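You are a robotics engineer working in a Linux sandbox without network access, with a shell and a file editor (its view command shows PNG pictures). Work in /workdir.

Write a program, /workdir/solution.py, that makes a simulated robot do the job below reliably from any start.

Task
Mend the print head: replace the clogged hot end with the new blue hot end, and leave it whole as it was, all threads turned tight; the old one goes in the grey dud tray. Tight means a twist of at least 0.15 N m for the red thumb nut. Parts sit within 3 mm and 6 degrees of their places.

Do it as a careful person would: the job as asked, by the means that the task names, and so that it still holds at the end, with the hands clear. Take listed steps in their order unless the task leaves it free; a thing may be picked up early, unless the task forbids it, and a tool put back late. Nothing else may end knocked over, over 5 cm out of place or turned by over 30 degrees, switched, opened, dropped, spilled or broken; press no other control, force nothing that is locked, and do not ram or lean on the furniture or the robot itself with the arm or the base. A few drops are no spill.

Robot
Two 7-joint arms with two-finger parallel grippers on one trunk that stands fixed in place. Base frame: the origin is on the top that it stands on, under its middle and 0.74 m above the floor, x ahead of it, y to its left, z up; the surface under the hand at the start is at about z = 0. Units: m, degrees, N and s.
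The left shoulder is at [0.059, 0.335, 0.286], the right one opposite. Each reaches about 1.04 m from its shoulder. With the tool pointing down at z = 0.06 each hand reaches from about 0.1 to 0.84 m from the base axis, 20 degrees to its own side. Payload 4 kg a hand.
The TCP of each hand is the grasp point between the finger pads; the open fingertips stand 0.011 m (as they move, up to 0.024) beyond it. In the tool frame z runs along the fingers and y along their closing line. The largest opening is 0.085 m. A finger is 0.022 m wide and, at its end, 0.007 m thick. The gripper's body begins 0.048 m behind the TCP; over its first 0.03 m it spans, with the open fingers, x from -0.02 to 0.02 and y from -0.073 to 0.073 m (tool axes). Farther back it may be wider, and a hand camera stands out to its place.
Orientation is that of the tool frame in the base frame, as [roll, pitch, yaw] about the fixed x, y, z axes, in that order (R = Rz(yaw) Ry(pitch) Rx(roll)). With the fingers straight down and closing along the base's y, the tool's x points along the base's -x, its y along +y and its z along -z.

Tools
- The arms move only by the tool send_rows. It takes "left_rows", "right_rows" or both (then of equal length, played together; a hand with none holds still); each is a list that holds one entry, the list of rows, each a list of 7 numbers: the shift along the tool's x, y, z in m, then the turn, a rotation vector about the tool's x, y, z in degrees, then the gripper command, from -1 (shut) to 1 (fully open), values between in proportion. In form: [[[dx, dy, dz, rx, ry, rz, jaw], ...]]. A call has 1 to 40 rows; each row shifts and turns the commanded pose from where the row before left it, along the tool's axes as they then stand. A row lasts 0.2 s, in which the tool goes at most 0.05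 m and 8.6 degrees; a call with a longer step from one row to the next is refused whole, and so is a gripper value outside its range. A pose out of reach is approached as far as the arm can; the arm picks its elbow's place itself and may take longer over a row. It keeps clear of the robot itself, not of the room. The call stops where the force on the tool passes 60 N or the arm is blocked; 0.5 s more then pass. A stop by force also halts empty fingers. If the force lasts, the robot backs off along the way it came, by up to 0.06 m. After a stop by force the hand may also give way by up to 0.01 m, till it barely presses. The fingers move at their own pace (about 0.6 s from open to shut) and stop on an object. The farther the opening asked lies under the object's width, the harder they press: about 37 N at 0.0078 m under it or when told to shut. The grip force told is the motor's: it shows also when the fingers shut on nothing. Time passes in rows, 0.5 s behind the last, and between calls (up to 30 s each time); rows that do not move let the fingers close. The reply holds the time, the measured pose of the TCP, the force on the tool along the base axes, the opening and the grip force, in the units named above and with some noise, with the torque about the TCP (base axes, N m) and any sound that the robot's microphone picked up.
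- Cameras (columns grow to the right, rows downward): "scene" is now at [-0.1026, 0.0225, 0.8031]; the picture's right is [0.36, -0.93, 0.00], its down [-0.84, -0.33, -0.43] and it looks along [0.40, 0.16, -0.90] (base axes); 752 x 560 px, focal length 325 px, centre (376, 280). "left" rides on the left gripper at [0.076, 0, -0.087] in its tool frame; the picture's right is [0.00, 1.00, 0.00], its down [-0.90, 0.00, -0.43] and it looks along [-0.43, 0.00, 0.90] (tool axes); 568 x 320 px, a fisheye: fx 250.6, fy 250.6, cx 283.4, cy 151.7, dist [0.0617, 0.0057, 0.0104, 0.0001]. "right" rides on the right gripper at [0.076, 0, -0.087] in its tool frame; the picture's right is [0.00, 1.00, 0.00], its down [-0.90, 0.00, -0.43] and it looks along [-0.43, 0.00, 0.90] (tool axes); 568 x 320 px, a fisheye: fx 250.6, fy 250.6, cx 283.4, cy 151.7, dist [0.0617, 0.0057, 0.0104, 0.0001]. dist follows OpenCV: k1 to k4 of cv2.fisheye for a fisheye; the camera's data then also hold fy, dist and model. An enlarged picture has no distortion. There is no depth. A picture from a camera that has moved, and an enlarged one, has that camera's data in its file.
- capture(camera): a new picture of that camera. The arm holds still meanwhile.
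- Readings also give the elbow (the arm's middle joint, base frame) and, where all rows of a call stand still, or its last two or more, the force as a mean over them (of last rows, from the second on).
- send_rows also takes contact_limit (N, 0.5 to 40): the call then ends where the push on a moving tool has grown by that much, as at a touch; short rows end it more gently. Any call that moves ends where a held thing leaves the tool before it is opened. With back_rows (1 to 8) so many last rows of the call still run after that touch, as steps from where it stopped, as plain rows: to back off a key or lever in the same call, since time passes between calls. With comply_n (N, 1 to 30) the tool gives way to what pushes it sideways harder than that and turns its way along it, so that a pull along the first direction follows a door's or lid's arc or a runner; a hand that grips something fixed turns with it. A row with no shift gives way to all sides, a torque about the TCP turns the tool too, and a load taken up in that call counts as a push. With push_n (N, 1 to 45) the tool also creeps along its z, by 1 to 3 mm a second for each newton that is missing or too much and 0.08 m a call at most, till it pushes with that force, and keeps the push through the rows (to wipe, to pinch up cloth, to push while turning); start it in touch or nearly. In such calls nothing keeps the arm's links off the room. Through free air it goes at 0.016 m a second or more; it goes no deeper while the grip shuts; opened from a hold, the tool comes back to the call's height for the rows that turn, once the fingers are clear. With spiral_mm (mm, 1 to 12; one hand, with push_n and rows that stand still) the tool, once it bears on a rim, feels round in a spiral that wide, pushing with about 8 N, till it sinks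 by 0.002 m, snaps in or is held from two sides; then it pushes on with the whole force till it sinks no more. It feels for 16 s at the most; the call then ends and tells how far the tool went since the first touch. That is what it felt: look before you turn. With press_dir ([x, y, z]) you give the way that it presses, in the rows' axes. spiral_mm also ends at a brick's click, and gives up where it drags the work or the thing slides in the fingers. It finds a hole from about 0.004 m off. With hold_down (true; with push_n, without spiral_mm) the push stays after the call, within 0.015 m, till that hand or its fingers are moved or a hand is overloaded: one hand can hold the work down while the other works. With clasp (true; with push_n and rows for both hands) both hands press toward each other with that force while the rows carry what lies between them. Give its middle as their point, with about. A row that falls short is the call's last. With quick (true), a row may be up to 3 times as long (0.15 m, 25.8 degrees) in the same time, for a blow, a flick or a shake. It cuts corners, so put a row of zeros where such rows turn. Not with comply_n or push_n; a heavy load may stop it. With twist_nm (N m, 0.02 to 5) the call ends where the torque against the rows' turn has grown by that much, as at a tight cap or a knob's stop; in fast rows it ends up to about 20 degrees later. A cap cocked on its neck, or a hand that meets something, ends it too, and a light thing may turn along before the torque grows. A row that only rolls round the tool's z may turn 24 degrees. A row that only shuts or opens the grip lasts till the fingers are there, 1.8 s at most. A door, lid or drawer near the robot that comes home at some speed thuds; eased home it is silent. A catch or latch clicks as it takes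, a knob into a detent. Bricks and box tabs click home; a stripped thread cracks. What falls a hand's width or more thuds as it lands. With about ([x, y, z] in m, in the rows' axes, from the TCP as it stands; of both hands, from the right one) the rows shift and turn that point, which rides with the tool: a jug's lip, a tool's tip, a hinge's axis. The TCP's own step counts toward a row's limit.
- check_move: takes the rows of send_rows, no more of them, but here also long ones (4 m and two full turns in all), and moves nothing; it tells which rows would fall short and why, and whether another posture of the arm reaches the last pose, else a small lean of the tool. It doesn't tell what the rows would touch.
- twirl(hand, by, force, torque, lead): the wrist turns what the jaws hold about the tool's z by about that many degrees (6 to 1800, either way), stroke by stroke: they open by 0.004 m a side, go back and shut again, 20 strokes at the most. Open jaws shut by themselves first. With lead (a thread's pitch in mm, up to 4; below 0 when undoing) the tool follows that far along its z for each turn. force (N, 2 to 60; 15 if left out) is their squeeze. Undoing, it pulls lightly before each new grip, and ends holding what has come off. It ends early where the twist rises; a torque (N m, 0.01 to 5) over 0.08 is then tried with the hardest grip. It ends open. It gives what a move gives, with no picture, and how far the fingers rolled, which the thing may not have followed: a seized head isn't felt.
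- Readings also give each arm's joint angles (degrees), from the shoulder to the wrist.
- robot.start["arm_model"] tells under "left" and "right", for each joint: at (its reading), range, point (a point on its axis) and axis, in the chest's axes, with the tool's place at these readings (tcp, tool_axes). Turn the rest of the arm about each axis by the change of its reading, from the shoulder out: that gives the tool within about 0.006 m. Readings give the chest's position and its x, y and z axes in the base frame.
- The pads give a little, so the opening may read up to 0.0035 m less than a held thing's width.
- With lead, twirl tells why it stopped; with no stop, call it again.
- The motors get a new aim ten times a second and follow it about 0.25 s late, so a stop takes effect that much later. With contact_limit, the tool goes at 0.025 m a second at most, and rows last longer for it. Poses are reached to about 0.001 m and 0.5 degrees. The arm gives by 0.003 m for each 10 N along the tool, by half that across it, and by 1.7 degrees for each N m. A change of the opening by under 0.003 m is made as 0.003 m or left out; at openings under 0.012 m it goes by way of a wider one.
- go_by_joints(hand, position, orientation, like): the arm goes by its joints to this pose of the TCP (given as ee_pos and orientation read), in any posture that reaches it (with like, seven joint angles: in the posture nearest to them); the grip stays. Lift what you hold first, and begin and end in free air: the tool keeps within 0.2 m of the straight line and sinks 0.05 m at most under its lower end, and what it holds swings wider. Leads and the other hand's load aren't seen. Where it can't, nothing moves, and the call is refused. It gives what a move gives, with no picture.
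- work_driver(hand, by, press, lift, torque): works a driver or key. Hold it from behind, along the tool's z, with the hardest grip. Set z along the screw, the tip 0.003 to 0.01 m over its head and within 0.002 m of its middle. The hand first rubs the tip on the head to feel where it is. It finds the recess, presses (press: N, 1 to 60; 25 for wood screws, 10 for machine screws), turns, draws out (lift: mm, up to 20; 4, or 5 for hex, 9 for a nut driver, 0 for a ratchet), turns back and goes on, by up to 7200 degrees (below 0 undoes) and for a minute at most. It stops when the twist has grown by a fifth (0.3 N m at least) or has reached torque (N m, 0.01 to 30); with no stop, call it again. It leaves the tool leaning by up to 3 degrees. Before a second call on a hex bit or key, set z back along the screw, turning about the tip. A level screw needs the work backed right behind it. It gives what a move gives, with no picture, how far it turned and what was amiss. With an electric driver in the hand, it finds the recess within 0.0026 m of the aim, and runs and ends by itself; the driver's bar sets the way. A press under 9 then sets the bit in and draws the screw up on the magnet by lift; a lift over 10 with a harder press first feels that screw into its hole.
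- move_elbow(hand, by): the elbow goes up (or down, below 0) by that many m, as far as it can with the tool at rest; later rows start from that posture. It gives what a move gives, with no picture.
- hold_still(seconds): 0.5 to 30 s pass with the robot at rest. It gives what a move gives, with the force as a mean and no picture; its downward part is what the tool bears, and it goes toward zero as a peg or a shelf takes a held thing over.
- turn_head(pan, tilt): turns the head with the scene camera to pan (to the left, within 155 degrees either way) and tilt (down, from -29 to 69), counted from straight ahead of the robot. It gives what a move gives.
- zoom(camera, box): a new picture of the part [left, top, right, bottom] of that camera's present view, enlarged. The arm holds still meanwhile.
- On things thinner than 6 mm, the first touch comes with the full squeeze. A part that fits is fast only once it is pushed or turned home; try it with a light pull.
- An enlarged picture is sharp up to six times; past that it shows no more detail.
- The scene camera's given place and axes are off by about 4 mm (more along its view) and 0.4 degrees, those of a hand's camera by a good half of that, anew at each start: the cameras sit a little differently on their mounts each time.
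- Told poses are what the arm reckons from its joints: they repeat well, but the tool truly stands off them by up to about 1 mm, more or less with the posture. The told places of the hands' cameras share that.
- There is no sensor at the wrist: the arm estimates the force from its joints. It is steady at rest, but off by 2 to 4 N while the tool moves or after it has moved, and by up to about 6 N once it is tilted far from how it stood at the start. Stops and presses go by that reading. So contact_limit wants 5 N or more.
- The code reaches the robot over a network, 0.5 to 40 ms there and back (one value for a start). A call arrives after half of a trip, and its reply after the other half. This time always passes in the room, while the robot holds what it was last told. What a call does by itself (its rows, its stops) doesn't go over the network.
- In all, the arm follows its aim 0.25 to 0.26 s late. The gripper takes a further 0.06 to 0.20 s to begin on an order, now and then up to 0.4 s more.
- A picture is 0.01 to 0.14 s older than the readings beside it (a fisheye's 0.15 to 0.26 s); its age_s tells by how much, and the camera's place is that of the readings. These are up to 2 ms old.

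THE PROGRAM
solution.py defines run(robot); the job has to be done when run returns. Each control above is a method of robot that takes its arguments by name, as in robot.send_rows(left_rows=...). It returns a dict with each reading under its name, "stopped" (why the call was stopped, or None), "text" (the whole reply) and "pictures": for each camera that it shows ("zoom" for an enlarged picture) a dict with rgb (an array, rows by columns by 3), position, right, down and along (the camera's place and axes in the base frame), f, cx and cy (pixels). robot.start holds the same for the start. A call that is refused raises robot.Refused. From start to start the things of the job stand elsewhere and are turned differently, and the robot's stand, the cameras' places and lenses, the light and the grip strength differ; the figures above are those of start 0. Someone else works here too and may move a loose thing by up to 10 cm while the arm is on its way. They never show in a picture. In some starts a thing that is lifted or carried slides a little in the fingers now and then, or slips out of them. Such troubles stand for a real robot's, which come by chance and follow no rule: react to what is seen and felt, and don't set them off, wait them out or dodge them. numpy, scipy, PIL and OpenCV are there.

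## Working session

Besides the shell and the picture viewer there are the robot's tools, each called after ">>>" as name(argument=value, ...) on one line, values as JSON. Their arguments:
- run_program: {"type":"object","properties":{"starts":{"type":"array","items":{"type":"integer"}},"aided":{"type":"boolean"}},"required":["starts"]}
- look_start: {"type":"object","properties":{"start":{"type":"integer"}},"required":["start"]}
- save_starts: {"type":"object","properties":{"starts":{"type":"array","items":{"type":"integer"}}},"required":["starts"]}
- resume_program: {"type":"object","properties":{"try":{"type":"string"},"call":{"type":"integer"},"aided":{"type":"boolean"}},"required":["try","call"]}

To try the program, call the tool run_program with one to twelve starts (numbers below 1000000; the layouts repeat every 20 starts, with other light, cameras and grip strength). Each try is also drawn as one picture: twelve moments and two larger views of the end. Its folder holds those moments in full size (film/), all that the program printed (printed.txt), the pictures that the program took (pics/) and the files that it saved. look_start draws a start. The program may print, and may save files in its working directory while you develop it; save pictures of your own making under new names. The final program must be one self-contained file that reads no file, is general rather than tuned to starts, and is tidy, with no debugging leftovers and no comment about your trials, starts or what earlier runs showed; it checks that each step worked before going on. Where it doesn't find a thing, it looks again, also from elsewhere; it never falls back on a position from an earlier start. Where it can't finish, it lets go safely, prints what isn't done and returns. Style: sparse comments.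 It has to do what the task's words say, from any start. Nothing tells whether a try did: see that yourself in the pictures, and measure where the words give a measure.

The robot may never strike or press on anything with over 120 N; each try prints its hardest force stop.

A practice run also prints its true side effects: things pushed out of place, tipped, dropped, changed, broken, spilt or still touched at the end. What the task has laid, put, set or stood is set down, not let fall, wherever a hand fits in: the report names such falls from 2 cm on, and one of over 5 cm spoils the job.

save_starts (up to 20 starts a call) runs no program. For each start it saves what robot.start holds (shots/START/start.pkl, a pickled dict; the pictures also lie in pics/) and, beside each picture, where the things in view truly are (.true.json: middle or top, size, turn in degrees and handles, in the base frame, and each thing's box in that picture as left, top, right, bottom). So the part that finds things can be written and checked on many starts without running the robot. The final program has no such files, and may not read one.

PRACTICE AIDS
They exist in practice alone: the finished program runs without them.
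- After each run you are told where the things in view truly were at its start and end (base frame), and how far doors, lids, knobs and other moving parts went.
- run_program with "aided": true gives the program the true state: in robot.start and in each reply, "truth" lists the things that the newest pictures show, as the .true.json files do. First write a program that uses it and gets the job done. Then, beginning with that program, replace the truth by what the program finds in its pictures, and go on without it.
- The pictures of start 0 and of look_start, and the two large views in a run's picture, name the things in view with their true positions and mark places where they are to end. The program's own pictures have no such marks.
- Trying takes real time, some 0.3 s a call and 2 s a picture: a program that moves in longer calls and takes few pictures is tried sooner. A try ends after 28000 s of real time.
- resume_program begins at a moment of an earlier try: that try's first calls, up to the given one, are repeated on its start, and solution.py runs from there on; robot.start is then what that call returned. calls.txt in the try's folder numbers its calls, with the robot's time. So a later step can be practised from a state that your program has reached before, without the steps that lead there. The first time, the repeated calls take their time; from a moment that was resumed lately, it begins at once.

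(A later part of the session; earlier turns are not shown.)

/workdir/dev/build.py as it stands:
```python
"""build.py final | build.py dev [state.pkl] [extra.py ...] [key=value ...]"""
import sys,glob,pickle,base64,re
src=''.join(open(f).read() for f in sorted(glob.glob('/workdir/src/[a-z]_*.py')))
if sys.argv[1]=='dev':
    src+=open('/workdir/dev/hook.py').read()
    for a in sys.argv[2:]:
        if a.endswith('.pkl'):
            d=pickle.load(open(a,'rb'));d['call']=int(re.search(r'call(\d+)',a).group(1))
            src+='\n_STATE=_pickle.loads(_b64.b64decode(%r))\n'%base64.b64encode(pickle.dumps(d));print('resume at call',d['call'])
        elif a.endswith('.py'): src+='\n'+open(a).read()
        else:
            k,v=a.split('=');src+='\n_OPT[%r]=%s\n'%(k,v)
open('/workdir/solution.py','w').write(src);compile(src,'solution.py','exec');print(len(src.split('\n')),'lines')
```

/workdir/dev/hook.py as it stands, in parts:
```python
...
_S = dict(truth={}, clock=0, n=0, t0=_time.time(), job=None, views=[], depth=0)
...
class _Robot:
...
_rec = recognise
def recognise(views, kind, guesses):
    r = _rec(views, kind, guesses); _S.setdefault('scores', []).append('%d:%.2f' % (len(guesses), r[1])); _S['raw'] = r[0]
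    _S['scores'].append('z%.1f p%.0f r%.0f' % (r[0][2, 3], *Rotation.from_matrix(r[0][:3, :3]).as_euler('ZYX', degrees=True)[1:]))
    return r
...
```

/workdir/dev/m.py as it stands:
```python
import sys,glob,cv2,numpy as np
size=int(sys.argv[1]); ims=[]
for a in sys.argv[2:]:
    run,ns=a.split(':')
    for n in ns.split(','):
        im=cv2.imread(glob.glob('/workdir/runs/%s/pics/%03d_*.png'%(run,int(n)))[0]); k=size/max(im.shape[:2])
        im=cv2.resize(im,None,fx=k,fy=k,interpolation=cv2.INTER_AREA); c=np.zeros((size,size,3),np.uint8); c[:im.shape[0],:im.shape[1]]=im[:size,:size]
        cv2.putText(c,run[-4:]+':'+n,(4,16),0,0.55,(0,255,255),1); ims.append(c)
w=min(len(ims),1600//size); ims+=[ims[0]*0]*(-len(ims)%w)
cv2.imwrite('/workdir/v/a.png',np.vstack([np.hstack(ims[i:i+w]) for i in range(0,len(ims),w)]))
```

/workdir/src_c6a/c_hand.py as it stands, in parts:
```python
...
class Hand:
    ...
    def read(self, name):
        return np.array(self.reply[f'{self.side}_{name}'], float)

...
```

View /workdir/v/a.png

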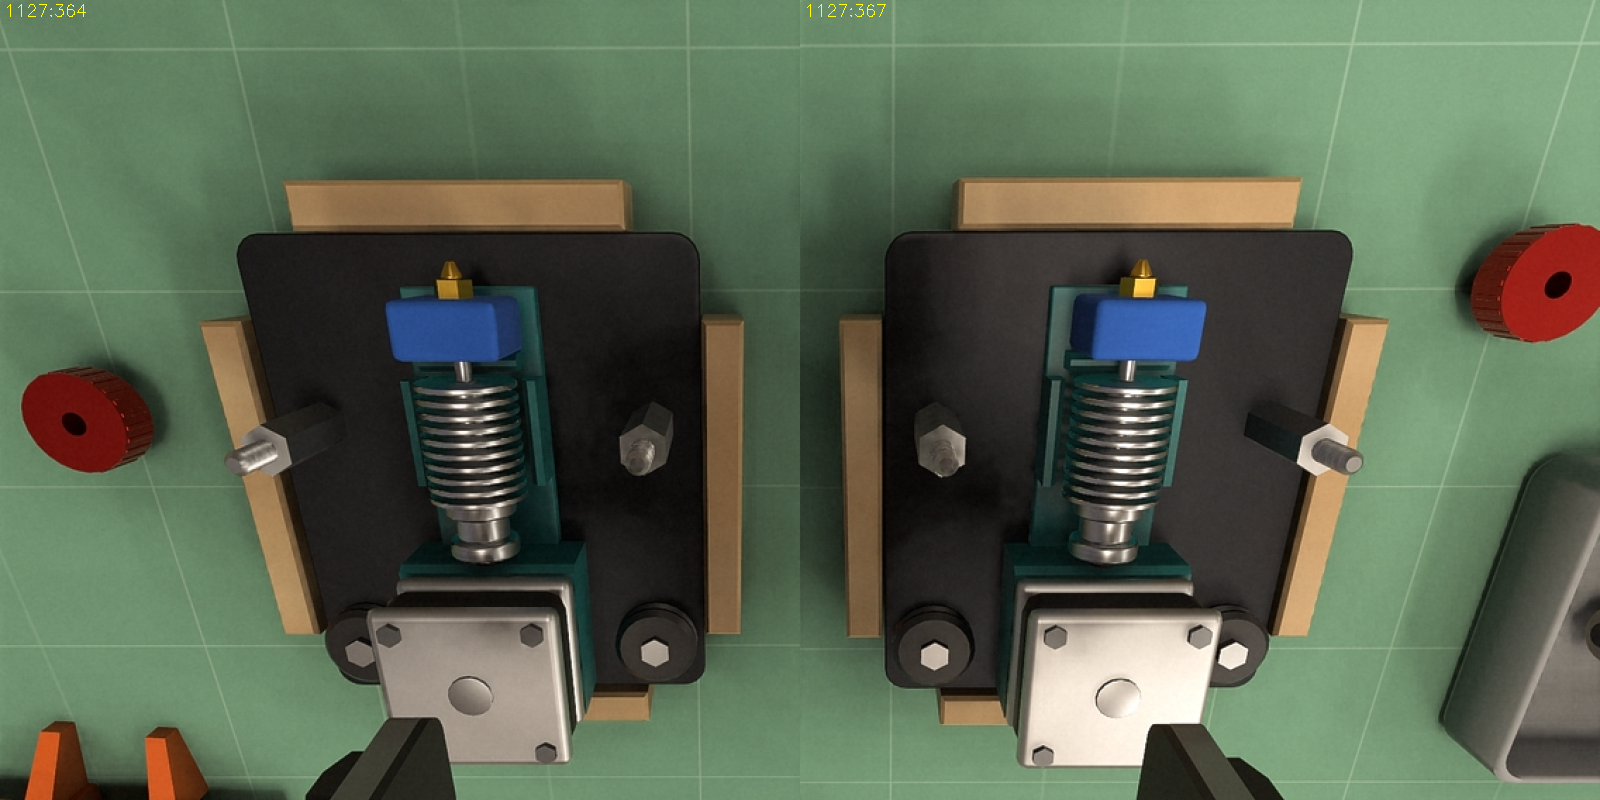

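```bash
cd /workdir; python dev/m.py 400 028_start1127:408,411,414,420,431,435,512,516,519,522,526,537,541,605,609,612; ls runs/028_start1127/film; sed -n 440,563p runs/028_start1127/calls.txt | awk '{printf "%s:%s:%s ",$1,$2,$4}'
```

```text
00_0s.png
01_36s.png
02_81s.png
03_109s.png
04_166s.png
05_234s.png
06_331s.png
07_464s.png
08_651s.png
09_766s.png
10_915s.png
11_1061s.png
440:778.9:send_rows 441:779.6:send_rows 442:780.7:send_rows 443:786.0:send_rows 444:786.9:send_rows 445:790.0:send_rows 446:790.7:send_rows 447:791.4:send_rows 448:792.2:send_rows 449:822.3:twirl 450:823.5:send_rows 451:824.2:send_rows 452:824.9:send_rows 453:836.4:twirl 454:837.6:move_elbow 455:838.5:send_rows 456:842.6:send_rows 457:845.5:send_rows 458:846.6:send_rows 459:847.3:send_rows 460:850.4:send_rows 461:851.4:hold_still 462:851.4:zoom 463:852.8:move_elbow 464:854.9:send_rows 465:855.9:hold_still 466:855.9:zoom 467:857.0:send_rows 468:858.0:hold_still 469:858.0:zoom 470:860.1:send_rows 471:861.2:hold_still 472:861.2:zoom 473:865.7:send_rows 474:866.7:hold_still 475:866.7:zoom 476:868.0:send_rows 477:868.8:send_rows 478:869.5:send_rows 479:870.2:send_rows 480:873.1:send_rows 481:873.8:send_rows 482:874.5:send_rows 483:875.2:send_rows 484:876.3:send_rows 485:877.3:hold_still 486:877.3:zoom 487:878.6:send_rows 488:880.1:send_rows 489:881.1:hold_still 490:881.1:zoom 491:881.9:send_rows 492:882.6:send_rows 493:883.3:send_rows 494:884.4:send_rows 495:885.1:send_rows 496:885.8:send_rows 497:886.5:send_rows 498:888.6:send_rows 499:889.8:send_rows 500:892.7:send_rows 501:894.0:send_rows 502:894.9:send_rows 503:895.6:send_rows 504:896.3:send_rows 505:897.0:send_rows 506:901.6:send_rows 507:902.3:send_rows 508:903.4:send_rows 509:908.7:send_rows 510:909.8:send_rows 511:915.0:send_rows 512:915.7:send_rows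 513:916.4:send_rows 514:917.1:send_rows 515:918.2:send_rows 516:923.6:send_rows 517:924.5:send_rows 518:929.6:send_rows 519:931.2:send_rows 520:936.5:send_rows 521:937.7:send_rows 522:943.0:send_rows 523:943.7:send_rows 524:944.4:send_rows 525:945.1:send_rows 526:946.0:send_rows 527:951.3:send_rows 528:952.2:send_rows 529:957.5:send_rows 530:958.4:send_rows 531:963.7:send_rows 532:964.6:send_rows 533:969.9:send_rows 534:971.5:send_rows 535:976.8:send_rows 536:977.6:send_rows 537:980.5:send_rows 538:1009.8:twirl 539:1011.0:send_rows 540:1011.7:send_rows 541:1012.4:send_rows 542:1024.0:twirl 543:1025.0:move_elbow 544:1026.0:send_rows 545:1030.9:send_rows 546:1033.5:send_rows 547:1034.6:send_rows 548:1035.4:send_rows 549:1038.5:send_rows 550:1039.5:hold_still 551:1039.5:zoom 552:1041.0:move_elbow 553:1043.3:send_rows 554:1044.3:hold_still 555:1044.3:zoom 556:1049.5:send_rows 557:1050.5:hold_still 558:1050.5:zoom 559:1052.6:send_rows 560:1053.6:hold_still 561:1053.6:zoom 562:1057.5:send_rows 563:1060.6:send_rows 
```

View /workdir/v/a.png

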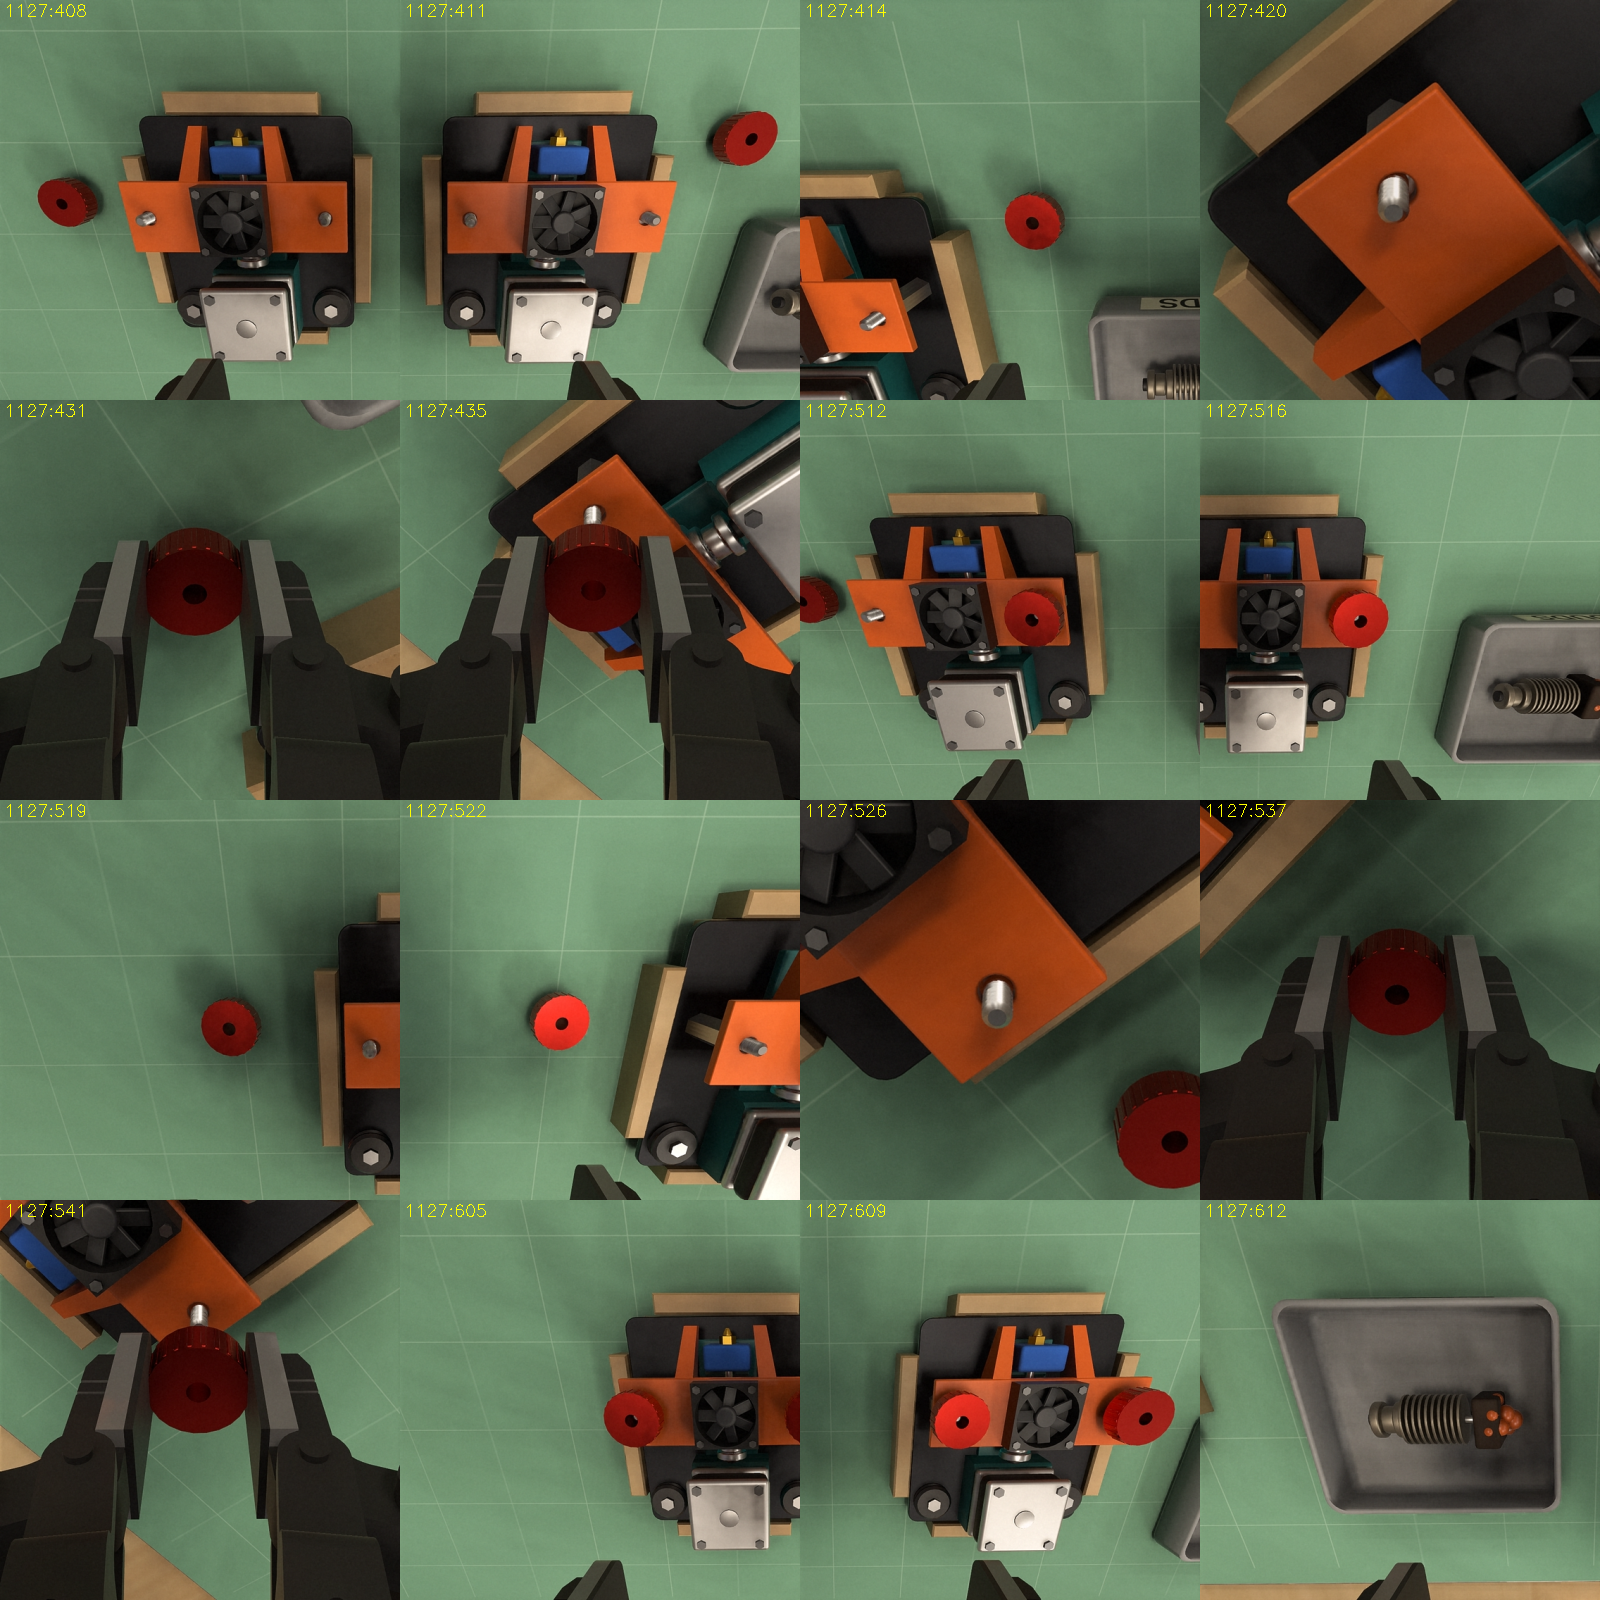

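```bash
cd /workdir; python - <<'EOF'
import pickle,glob
f=sorted(glob.glob('runs/025_start*/views.pkl'))[0]; D=pickle.load(open(f,'rb'))
for t in D[-8]['truth']: print(t)
EOF
cat dev/drops.py | head -40; ls runs/017_start0 runs/018*/ | head -60; grep -n "twirl" runs/017_start0/log.txt | cut -c1-260
```

```text
{'name': 'new blue hot end', 'centre': [0.326, -0.019, 0.041], 'size': [0.022, 0.066, 0.022], 'yaw': 94.0, 'tilt': 90, 'foot_top_z': [0.03, 0.052]}
{'name': 'orange fan shroud', 'centre': [0.319, -0.02, 0.054], 'size': [0.1, 0.054, 0.026], 'yaw': -90.0, 'tilt': 0, 'foot_top_z': [0.041, 0.067]}
{'name': 'red thumb nut', 'centre': [0.33, 0.02, 0.07], 'size': [0.024, 0.024, 0.017], 'yaw': -21.0, 'tilt': 0, 'foot_top_z': [0.061, 0.078]}
{'name': 'red thumb nut', 'centre': [0.313, -0.112, 0.019], 'size': [0.024, 0.024, 0.017], 'yaw': -112.0, 'tilt': 0, 'foot_top_z': [0.01, 0.027]}
{'name': 'clogged hot end', 'centre': [0.387, 0.155, 0.025], 'size': [0.022, 0.066, 0.022], 'yaw': -89.0, 'tilt': 90, 'foot_top_z': [0.014, 0.036]}
{'name': 'dud tray', 'top': [0.385, 0.155, 0.014], 'size': [0.104, 0.084], 'yaw': -90.0}
{'name': 'print head carriage', 'centre': [0.346, -0.02, 0.044], 'size': [0.104, 0.116, 0.044], 'yaw': -90.0, 'tilt': 0, 'foot_top_z': [0.022, 0.066]}
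{'name': 'print head board', 'centre': [0.35, -0.02, 0.015], 'size': [0.58, 0.28, 0.03], 'yaw': -90.0, 'tilt': 0, 'foot_top_z': [0.0, 0.03]}
{'name': 'print head leaflet', 'centre': [0.606, -0.04, 0.133], 'size': [0.42, 0.193, 0.265], 'yaw': -91.0, 'tilt': 0, 'foot_top_z': [0.0, 0.265]}
{'name': 'grey dud tray', 'centre': [0.385, 0.155, 0.023], 'size': [0.11, 0.09, 0.026], 'yaw': -90.0, 'tilt': 0, 'foot_top_z': [0.01, 0.036]}

import random as _random
_move = Hand.move
def _movef(self, aims, step=40, within=2.0):
    job = _S['job']
    if self.loaded and step == 25:
        rng = _S.setdefault('rng', _random.Random(int(job.head[1, 3] * 1000)))
        done = _S.setdefault('drops', {})
        dist = [norm((a[:3] - job.head[:3, 3])[:2]) for a in aims]
        if done.get(_S['step'], 0) < _OPT.get('drops', 1) and min(dist) < 70 and _S['step'] in _OPT.get('at', range(20)):
            done[_S['step']] = done.get(_S['step'], 0) + 1
            lim = rng.choice(_OPT.get('lim', [60, 85, 120]))
            ks = [k for k, d in enumerate(dist) if d < max(lim, min(dist) + 1)]
            k = rng.choice(ks)
            rows = self.rows(aims[:k + 1], step, 7.5)
            jaw = (self.width + 6) / 42.5 - 1
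            rows[-1][6] = jaw
            self.loaded = False
            self.send(rows + [[0] * 6 + [jaw]] * 2)
            _log('DROP', job.held.name, 'at', _p(inv(job.head) @ self.pose @ job.in_hand))
            self.loaded = True
            self.grip(0)
            self.loaded = False
            raise Trouble('injected drop, width %.1f' % self.width)
    return _move(self, aims, step, within)
Hand.move = _movef
if _OPT.get('notight'):
    Job.tighten = lambda self, nut: self.tight.add(nut)
runs/017_start0:
calls.txt
film
film.png
log.txt
pics
printed.txt
solution.py
state0_call0.pkl
state1_call26.pkl
state2_call101.pkl
state3_call170.pkl
state4_call201.pkl
state5_call235.pkl
state6_call344.pkl
state7_call394.pkl
state8_call487.pkl
views.pkl

runs/018_start25/:
calls.txt
film
film.png
log.txt
pics
printed.txt
solution.py
state0_call0.pkl
state1_call30.pkl
state2_call94.pkl
state3_call157.pkl
state4_call185.pkl
state5_call219.pkl
state6_call267.pkl
state7_call310.pkl
state8_call408.pkl
state9_call494.pkl
views.pkl

runs/018_start28/:
calls.txt
film
film.png
log.txt
pics
printed.txt
solution.py
state0_call0.pkl
views.pkl

runs/018_start31/:
calls.txt
film
film.png
log.txt
pics
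printed.txt
solution.py
state0_call0.pkl
views.pkl
12:  86   173   >> twirl [0.3304, 0.0693, 0.0988] 0.0224 [1.6, -0.7, -0.4] fingers rolled: -180.0 | strokes: 2 | stopped: it has come off its thread and is still held
21: 153   323   >> twirl [0.3306, -0.0107, 0.1] 0.024 [0.9, -2.0, -1.1] fingers rolled: -190.0 | strokes: 2 | stopped: it has come off its thread and is still held
109: 473   791   >> twirl [0.3291, 0.07, 0.0933] 0.0343 [0.0, -1.6, -0.2] fingers rolled: 2.0 | strokes: 2 | stopped: rose to the torque asked for
110: 474   803   >> twirl [0.3292, 0.0701, 0.0937] 0.0343 [1.5, 0.8, -0.4] fingers rolled: 2.0 | strokes: 2 | stopped: rose to the torque asked for
127: 548   980   >> twirl [0.3292, -0.0099, 0.0921] 0.0343 [1.3, -0.3, -0.7] fingers rolled: 685.0 | strokes: 6 | stopped: rose to the torque asked for
128: 550   993   >> twirl [0.3294, -0.0099, 0.0937] 0.0343 [1.6, 0.5, -1.1] fingers rolled: 2.0 | strokes: 2 | stopped: rose to the torque asked for
```

```bash
cd /workdir; cat > dev/track.py <<'EOF'
_get = _Robot.__getattr__
def _getf(s, name):
    g = _get(s, name)
    def f(**kw):
        rep = g(**kw)
        if _S.get('step', 0) >= 7 and 'right_ee_pos' in rep:
            T = {t['name']: t for t in _S['truth']}
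            now = [(np.round(np.array(T[k]['centre']) * 1000).astype(int).tolist(), T[k]['yaw'], T[k]['tilt']) for k in ('new blue hot end', 'print head carriage') if k in T]
            rows = np.array(kw.get('right_rows', [[[0] * 7]])[0])
            with open('track.txt', 'a') as o:
                print(_S['n'], name, 'rz%.0f dz%.1f jaw%.0f' % (rows[:, 5].sum(), rows[:, 2].sum() * 1000, (rows[-1, 6] + 1) * 42.5), (np.array(rep['right_ee_pos']) * 1000).round(1).tolist(), 'w%.1f' % (rep['right_gripper_width'] * 1000), rep['right_wrist_force'], rep['right_torque'][2], now if now != _S.get('was') else '', file=o)
            _S['was'] = now
        return rep
    return f
_Robot.__getattr__ = _getf
EOF
python dev/build.py dev dev/track.py
```

```text
1472 lines
```

>>> run_program(starts=[1127,1211,1233,1019], aided=true)

```text
start 1127: the program ran to its end; ended at 490 s after 255 calls; force stops 0; side effects: none; picture: runs/029_start1127/film.png
truly, at the start (base frame, m): new blue hot end middle [0.504, -0.19, 0.011], turned -72.0 degrees; orange fan shroud middle [0.319, -0.02, 0.054], turned -90.0 degrees; red thumb nut middle [0.33, 0.02, 0.065], turned -90.0 degrees; red thumb nut middle [0.33, -0.06, 0.065], turned -90.0 degrees; clogged hot end middle [0.326, -0.02, 0.041], turned -90.0 degrees; dud tray top [0.385, 0.155, 0.014], turned -90.0 degrees; grey dud tray middle [0.385, 0.155, 0.023], turned -90.0 degrees; print head leaflet middle [0.617, 0.004, 0.133], turned -90.0 degrees; print head carriage middle [0.346, -0.02, 0.044], turned -90.0 degrees; print head board middle [0.35, -0.02, 0.015], turned -90.0 degrees
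truly, at the end (base frame, m): new blue hot end middle [0.504, -0.19, 0.011], turned -72.0 degrees; orange fan shroud middle [0.45, -0.188, 0.023], turned -105.0 degrees; red thumb nut middle [0.3, 0.078, 0.019], turned 157.0 degrees; red thumb nut middle [0.329, -0.122, 0.019], turned 158.0 degrees; clogged hot end middle [0.387, 0.155, 0.025], turned 179.0 degrees; dud tray top [0.385, 0.155, 0.014], turned -90.0 degrees; print head leaflet middle [0.617, 0.004, 0.133], turned -90.0 degrees; print head carriage middle [0.346, -0.02, 0.044], turned -90.0 degrees; print head board middle [0.35, -0.02, 0.015], turned -90.0 degrees
 locate
    part.pose = self.inspect(part, point, expected)
                ~~~~~~~~~~~~^^^^^^^^^^^^^^^^^^^^^^^
  File "solution.py", line 1388, in f
    try: r = g(self, *a, **k)
             ~^^^^^^^^^^^^^^^
  File "solution.py", line 934, in inspect
    pose, score = recognise(views, kind, [] if expected is None else [expected])
                  ~~~~~~~~~^^^^^^^^^^^^^^^^^^^^^^^^^^^^^^^^^^^^^^^^^^^^^^^^^^^^^
  File "solution.py", line 1410, in recognise
    _S['scores'].append('z%.1f p%.0f r%.0f' % (r[0][2, 3], *Rotation.from_matrix(r[0][:3, :3]).as_euler('ZYX', degrees=True)[1:]))
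                                               ~~~~^^^^^^
TypeError: 'NoneType' object is not subscriptable

start 1211: the program ran to its end; ended at 504 s after 265 calls; force stops 0; side effects: none; picture: runs/029_start1211/film.png
truly, at the start (base frame, m): new blue hot end middle [0.391, -0.229, 0.021], turned 124.0 degrees; orange fan shroud middle [0.269, -0.02, 0.054], turned -90.0 degrees; red thumb nut middle [0.28, 0.02, 0.065], turned -90.0 degrees; red thumb nut middle [0.28, -0.06, 0.065], turned -90.0 degrees; clogged hot end middle [0.276, -0.02, 0.041], turned -90.0 degrees; dud tray top [0.335, 0.155, 0.014], turned -90.0 degrees; print head leaflet middle [0.563, 0.007, 0.133], turned -88.0 degrees; grey dud tray middle [0.335, 0.155, 0.023], turned -90.0 degrees; print head carriage middle [0.296, -0.02, 0.044], turned -90.0 degrees; print head board middle [0.3, -0.02, 0.015], turned -90.0 degrees
truly, at the end (base frame, m): new blue hot end middle [0.391, -0.229, 0.021], turned 124.0 degrees; orange fan shroud middle [0.31, -0.194, 0.023], turned -90.0 degrees; red thumb nut middle [0.254, 0.078, 0.019], turned 137.0 degrees; red thumb nut middle [0.28, -0.12, 0.019], turned 147.0 degrees; clogged hot end middle [0.337, 0.155, 0.025], turned 180.0 degrees; dud tray top [0.335, 0.155, 0.014], turned -90.0 degrees; print head carriage middle [0.296, -0.02, 0.044], turned -90.0 degrees; print head leaflet middle [0.563, 0.007, 0.133], turned -88.0 degrees; print head board middle [0.3, -0.02, 0.015], turned -90.0 degrees; orange club t-shirt middle [0.265, -0.634, 0.033], its own corners (two of the hem, then the upper outer ends) [[0.199, -0.637, 0.002], [0.255, -0.639, 0.001], [0.293, -0.733, 0.001], [0.207, -0.556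, 0.006]], the middle of its top edge [0.347, -0.64, 0.002], 20% lying open
 locate
    part.pose = self.inspect(part, point, expected)
                ~~~~~~~~~~~~^^^^^^^^^^^^^^^^^^^^^^^
  File "solution.py", line 1388, in f
    try: r = g(self, *a, **k)
             ~^^^^^^^^^^^^^^^
  File "solution.py", line 934, in inspect
    pose, score = recognise(views, kind, [] if expected is None else [expected])
                  ~~~~~~~~~^^^^^^^^^^^^^^^^^^^^^^^^^^^^^^^^^^^^^^^^^^^^^^^^^^^^^
  File "solution.py", line 1410, in recognise
    _S['scores'].append('z%.1f p%.0f r%.0f' % (r[0][2, 3], *Rotation.from_matrix(r[0][:3, :3]).as_euler('ZYX', degrees=True)[1:]))
                                               ~~~~^^^^^^
TypeError: 'NoneType' object is not subscriptable

start 1233: the program ran to its end; ended at 485 s after 254 calls; force stops 0; side effects: none; picture: runs/029_start1233/film.png
truly, at the start (base frame, m): new blue hot end middle [0.458, -0.158, 0.021], turned -97.0 degrees; orange fan shroud middle [0.319, 0.03, 0.054], turned -90.0 degrees; red thumb nut middle [0.33, 0.07, 0.065], turned -90.0 degrees; red thumb nut middle [0.33, -0.01, 0.065], turned -90.0 degrees; clogged hot end middle [0.326, 0.03, 0.041], turned -90.0 degrees; dud tray top [0.385, 0.205, 0.014], turned -90.0 degrees; grey dud tray middle [0.385, 0.205, 0.023], turned -90.0 degrees; print head leaflet middle [0.609, -0.051, 0.133], turned -90.0 degrees; print head carriage middle [0.346, 0.03, 0.044], turned -90.0 degrees; print head board middle [0.35, 0.03, 0.015], turned -90.0 degrees
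truly, at the end (base frame, m): new blue hot end middle [0.458, -0.158, 0.021], turned -97.0 degrees; orange fan shroud middle [0.28, -0.135, 0.023], turned -89.0 degrees; red thumb nut middle [0.305, 0.129, 0.019], turned 132.0 degrees; red thumb nut middle [0.33, -0.069, 0.019], turned 148.0 degrees; clogged hot end middle [0.388, 0.205, 0.025], turned 179.0 degrees; dud tray top [0.385, 0.205, 0.014], turned -90.0 degrees; print head leaflet middle [0.609, -0.051, 0.133], turned -90.0 degrees; print head carriage middle [0.346, 0.03, 0.044], turned -89.0 degrees; print head board middle [0.35, 0.03, 0.015], turned -90.0 degrees; orange club t-shirt middle [0.315, -0.584, 0.033], its own corners (two of the hem, then the upper outer ends) [[0.249, -0.587, 0.002], [0.305, -0.589, 0.001], [0.343, -0.683, 0.001], [0.257, -0.506, 0.006]], the middle of its top edge [0.397, -0.59, 0.002], 20% lying open; grey dud tray middle [0.385, 0.205, 0.023], turned -90.0 degrees
 locate
    part.pose = self.inspect(part, point, expected)
                ~~~~~~~~~~~~^^^^^^^^^^^^^^^^^^^^^^^
  File "solution.py", line 1388, in f
    try: r = g(self, *a, **k)
             ~^^^^^^^^^^^^^^^
  File "solution.py", line 934, in inspect
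    pose, score = recognise(views, kind, [] if expected is None else [expected])
                  ~~~~~~~~~^^^^^^^^^^^^^^^^^^^^^^^^^^^^^^^^^^^^^^^^^^^^^^^^^^^^^
  File "solution.py", line 1410, in recognise
    _S['scores'].append('z%.1f p%.0f r%.0f' % (r[0][2, 3], *Rotation.from_matrix(r[0][:3, :3]).as_euler('ZYX', degrees=True)[1:]))
                                               ~~~~^^^^^^
TypeError: 'NoneType' object is not subscriptable

start 1019: the program ran to its end; ended at 502 s after 261 calls; force stops 0; side effects: none; picture: runs/029_start1019/film.png
truly, at the start (base frame, m): new blue hot end middle [0.442, -0.223, 0.021], turned -134.0 degrees; orange fan shroud middle [0.319, -0.07, 0.054], turned -90.0 degrees; red thumb nut middle [0.33, -0.03, 0.065], turned -90.0 degrees; red thumb nut middle [0.33, -0.11, 0.065], turned -90.0 degrees; clogged hot end middle [0.326, -0.07, 0.041], turned -90.0 degrees; dud tray top [0.385, 0.105, 0.014], turned -90.0 degrees; grey dud tray middle [0.385, 0.105, 0.023], turned -90.0 degrees; print head leaflet middle [0.616, -0.031, 0.133], turned -87.0 degrees; print head carriage middle [0.346, -0.07, 0.044], turned -90.0 degrees; print head board middle [0.35, -0.07, 0.015], turned -90.0 degrees
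truly, at the end (base frame, m): new blue hot end middle [0.442, -0.223, 0.021], turned -134.0 degrees; orange fan shroud middle [0.305, -0.244, 0.023], turned -90.0 degrees; red thumb nut middle [0.3, 0.028, 0.019], turned 105.0 degrees; red thumb nut middle [0.328, -0.169, 0.019], turned 177.0 degrees; clogged hot end middle [0.389, 0.105, 0.025], turned -180.0 degrees; dud tray top [0.385, 0.105, 0.014], turned -90.0 degrees; print head carriage middle [0.346, -0.07, 0.044], turned -90.0 degrees; print head board middle [0.35, -0.07, 0.015], turned -90.0 degrees; print head leaflet middle [0.616, -0.031, 0.133], turned -87.0 degrees; grey dud tray middle [0.385, 0.105, 0.023], turned -90.0 degrees
 locate
    part.pose = self.inspect(part, point, expected)
                ~~~~~~~~~~~~^^^^^^^^^^^^^^^^^^^^^^^
  File "solution.py", line 1388, in f
    try: r = g(self, *a, **k)
             ~^^^^^^^^^^^^^^^
  File "solution.py", line 934, in inspect
    pose, score = recognise(views, kind, [] if expected is None else [expected])
                  ~~~~~~~~~^^^^^^^^^^^^^^^^^^^^^^^^^^^^^^^^^^^^^^^^^^^^^^^^^^^^^
  File "solution.py", line 1410, in recognise
    _S['scores'].append('z%.1f p%.0f r%.0f' % (r[0][2, 3], *Rotation.from_matrix(r[0][:3, :3]).as_euler('ZYX', degrees=True)[1:]))
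                                               ~~~~^^^^^^
TypeError: 'NoneType' object is not subscriptable
```

```bash
cd /workdir; python - <<'EOF'
p='dev/hook.py'; s=open(p).read()
s=s.replace("""def recognise(views, kind, guesses):
    r = _rec""","""def recognise(views, kind, guesses):
    if not guesses: return _rec(views, kind, guesses)
    r = _rec""")
open(p,'w').write(s)
EOF
python dev/build.py dev dev/track.py
```

```text
1473 lines
```

>>> run_program(starts=[1127,1211,1233,1019], aided=true)

```text
start 1127: the program ran to its end; ended at 1052 s after 559 calls; force stops 0; side effects: none; picture: runs/030_start1127/film.png
truly, at the start (base frame, m): new blue hot end middle [0.504, -0.19, 0.011], turned -72.0 degrees; orange fan shroud middle [0.319, -0.02, 0.054], turned -90.0 degrees; red thumb nut middle [0.33, 0.02, 0.065], turned -90.0 degrees; red thumb nut middle [0.33, -0.06, 0.065], turned -90.0 degrees; clogged hot end middle [0.326, -0.02, 0.041], turned -90.0 degrees; dud tray top [0.385, 0.155, 0.014], turned -90.0 degrees; grey dud tray middle [0.385, 0.155, 0.023], turned -90.0 degrees; print head leaflet middle [0.617, 0.004, 0.133], turned -90.0 degrees; print head carriage middle [0.346, -0.02, 0.044], turned -90.0 degrees; print head board middle [0.35, -0.02, 0.015], turned -90.0 degrees
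truly, at the end (base frame, m): new blue hot end middle [0.327, -0.019, 0.041], turned 87.0 degrees; orange fan shroud middle [0.319, -0.02, 0.054], turned -89.0 degrees; red thumb nut middle [0.33, 0.02, 0.065], turned 92.0 degrees; red thumb nut middle [0.331, -0.06, 0.065], turned 141.0 degrees; clogged hot end middle [0.386, 0.157, 0.025], turned -180.0 degrees; dud tray top [0.385, 0.155, 0.014], turned -90.0 degrees; print head carriage middle [0.346, -0.02, 0.044], turned -89.0 degrees; print head board middle [0.35, -0.02, 0.015], turned -90.0 degrees; grey dud tray middle [0.385, 0.155, 0.023], turned -90.0 degrees; print head leaflet middle [0.617, 0.004, 0.133], turned -90.0 degrees
The left nut took 0.28 N m, with its top at 73.8 mm.
The right nut took 0.28 N m, with its top at 73.6 mm.
The print head is mended.

start 1211: the program ran to its end; ended at 1009 s after 529 calls; force stops 0; side effects: none; picture: runs/030_start1211/film.png
truly, at the start (base frame, m): new blue hot end middle [0.391, -0.229, 0.021], turned 124.0 degrees; orange fan shroud middle [0.269, -0.02, 0.054], turned -90.0 degrees; red thumb nut middle [0.28, 0.02, 0.065], turned -90.0 degrees; red thumb nut middle [0.28, -0.06, 0.065], turned -90.0 degrees; clogged hot end middle [0.276, -0.02, 0.041], turned -90.0 degrees; dud tray top [0.335, 0.155, 0.014], turned -90.0 degrees; print head leaflet middle [0.563, 0.007, 0.133], turned -88.0 degrees; grey dud tray middle [0.335, 0.155, 0.023], turned -90.0 degrees; print head carriage middle [0.296, -0.02, 0.044], turned -90.0 degrees; print head board middle [0.3, -0.02, 0.015], turned -90.0 degrees
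truly, at the end (base frame, m): new blue hot end middle [0.277, -0.019, 0.041], turned -91.0 degrees; orange fan shroud middle [0.27, -0.019, 0.054], turned -90.0 degrees; red thumb nut middle [0.28, 0.02, 0.065], turned 84.0 degrees; red thumb nut middle [0.28, -0.06, 0.065], turned 114.0 degrees; clogged hot end middle [0.336, 0.155, 0.025], turned 180.0 degrees; dud tray top [0.335, 0.155, 0.014], turned -90.0 degrees; print head carriage middle [0.296, -0.02, 0.044], turned -90.0 degrees; print head board middle [0.3, -0.02, 0.015], turned -90.0 degrees; grey dud tray middle [0.335, 0.155, 0.023], turned -90.0 degrees; print head leaflet middle [0.563, 0.007, 0.133], turned -88.0 degrees
The left nut took 0.28 N m, with its top at 73.9 mm.
The right nut took 0.28 N m, with its top at 73.9 mm.
The print head is mended.

start 1233: the program ran to its end; ended at 1082 s after 587 calls; force stops 0; side effects: none; picture: runs/030_start1233/film.png
truly, at the start (base frame, m): new blue hot end middle [0.458, -0.158, 0.021], turned -97.0 degrees; orange fan shroud middle [0.319, 0.03, 0.054], turned -90.0 degrees; red thumb nut middle [0.33, 0.07, 0.065], turned -90.0 degrees; red thumb nut middle [0.33, -0.01, 0.065], turned -90.0 degrees; clogged hot end middle [0.326, 0.03, 0.041], turned -90.0 degrees; dud tray top [0.385, 0.205, 0.014], turned -90.0 degrees; grey dud tray middle [0.385, 0.205, 0.023], turned -90.0 degrees; print head leaflet middle [0.609, -0.051, 0.133], turned -90.0 degrees; print head carriage middle [0.346, 0.03, 0.044], turned -90.0 degrees; print head board middle [0.35, 0.03, 0.015], turned -90.0 degrees
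truly, at the end (base frame, m): new blue hot end middle [0.327, 0.032, 0.041], turned -90.0 degrees; orange fan shroud middle [0.32, 0.031, 0.054], turned -91.0 degrees; red thumb nut middle [0.33, 0.07, 0.065], turned 170.0 degrees; red thumb nut middle [0.33, -0.01, 0.065], turned 81.0 degrees; clogged hot end middle [0.388, 0.206, 0.025], turned 179.0 degrees; dud tray top [0.385, 0.205, 0.014], turned -90.0 degrees; print head carriage middle [0.346, 0.03, 0.044], turned -90.0 degrees; print head board middle [0.35, 0.03, 0.015], turned -90.0 degrees; print head leaflet middle [0.609, -0.051, 0.133], turned -90.0 degrees; grey dud tray middle [0.385, 0.205, 0.023], turned -90.0 degrees
Trying again: the left nut is not between the fingers
The left nut took 0.28 N m, with its top at 73.7 mm.
The right nut took 0.28 N m, with its top at 73.7 mm.
The print head is mended.

start 1019: the program ran to its end; ended at 1012 s after 521 calls; force stops 0; side effects: none; picture: runs/030_start1019/film.png
truly, at the start (base frame, m): new blue hot end middle [0.442, -0.223, 0.021], turned -134.0 degrees; orange fan shroud middle [0.319, -0.07, 0.054], turned -90.0 degrees; red thumb nut middle [0.33, -0.03, 0.065], turned -90.0 degrees; red thumb nut middle [0.33, -0.11, 0.065], turned -90.0 degrees; clogged hot end middle [0.326, -0.07, 0.041], turned -90.0 degrees; dud tray top [0.385, 0.105, 0.014], turned -90.0 degrees; grey dud tray middle [0.385, 0.105, 0.023], turned -90.0 degrees; print head leaflet middle [0.616, -0.031, 0.133], turned -87.0 degrees; print head carriage middle [0.346, -0.07, 0.044], turned -90.0 degrees; print head board middle [0.35, -0.07, 0.015], turned -90.0 degrees
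truly, at the end (base frame, m): new blue hot end middle [0.327, -0.071, 0.041], turned -89.0 degrees; orange fan shroud middle [0.319, -0.07, 0.054], turned -89.0 degrees; red thumb nut middle [0.33, -0.03, 0.065], turned 74.0 degrees; red thumb nut middle [0.33, -0.11, 0.065], turned 156.0 degrees; clogged hot end middle [0.39, 0.105, 0.025], turned 179.0 degrees; dud tray top [0.385, 0.105, 0.014], turned -90.0 degrees; print head carriage middle [0.346, -0.07, 0.044], turned -90.0 degrees; print head board middle [0.35, -0.07, 0.015], turned -90.0 degrees; grey dud tray middle [0.385, 0.105, 0.023], turned -90.0 degrees; print head leaflet middle [0.616, -0.031, 0.133], turned -87.0 degrees
The left nut took 0.28 N m, with its top at 74.0 mm.
The right nut took 0.28 N m, with its top at 74.1 mm.
The print head is mended.
```

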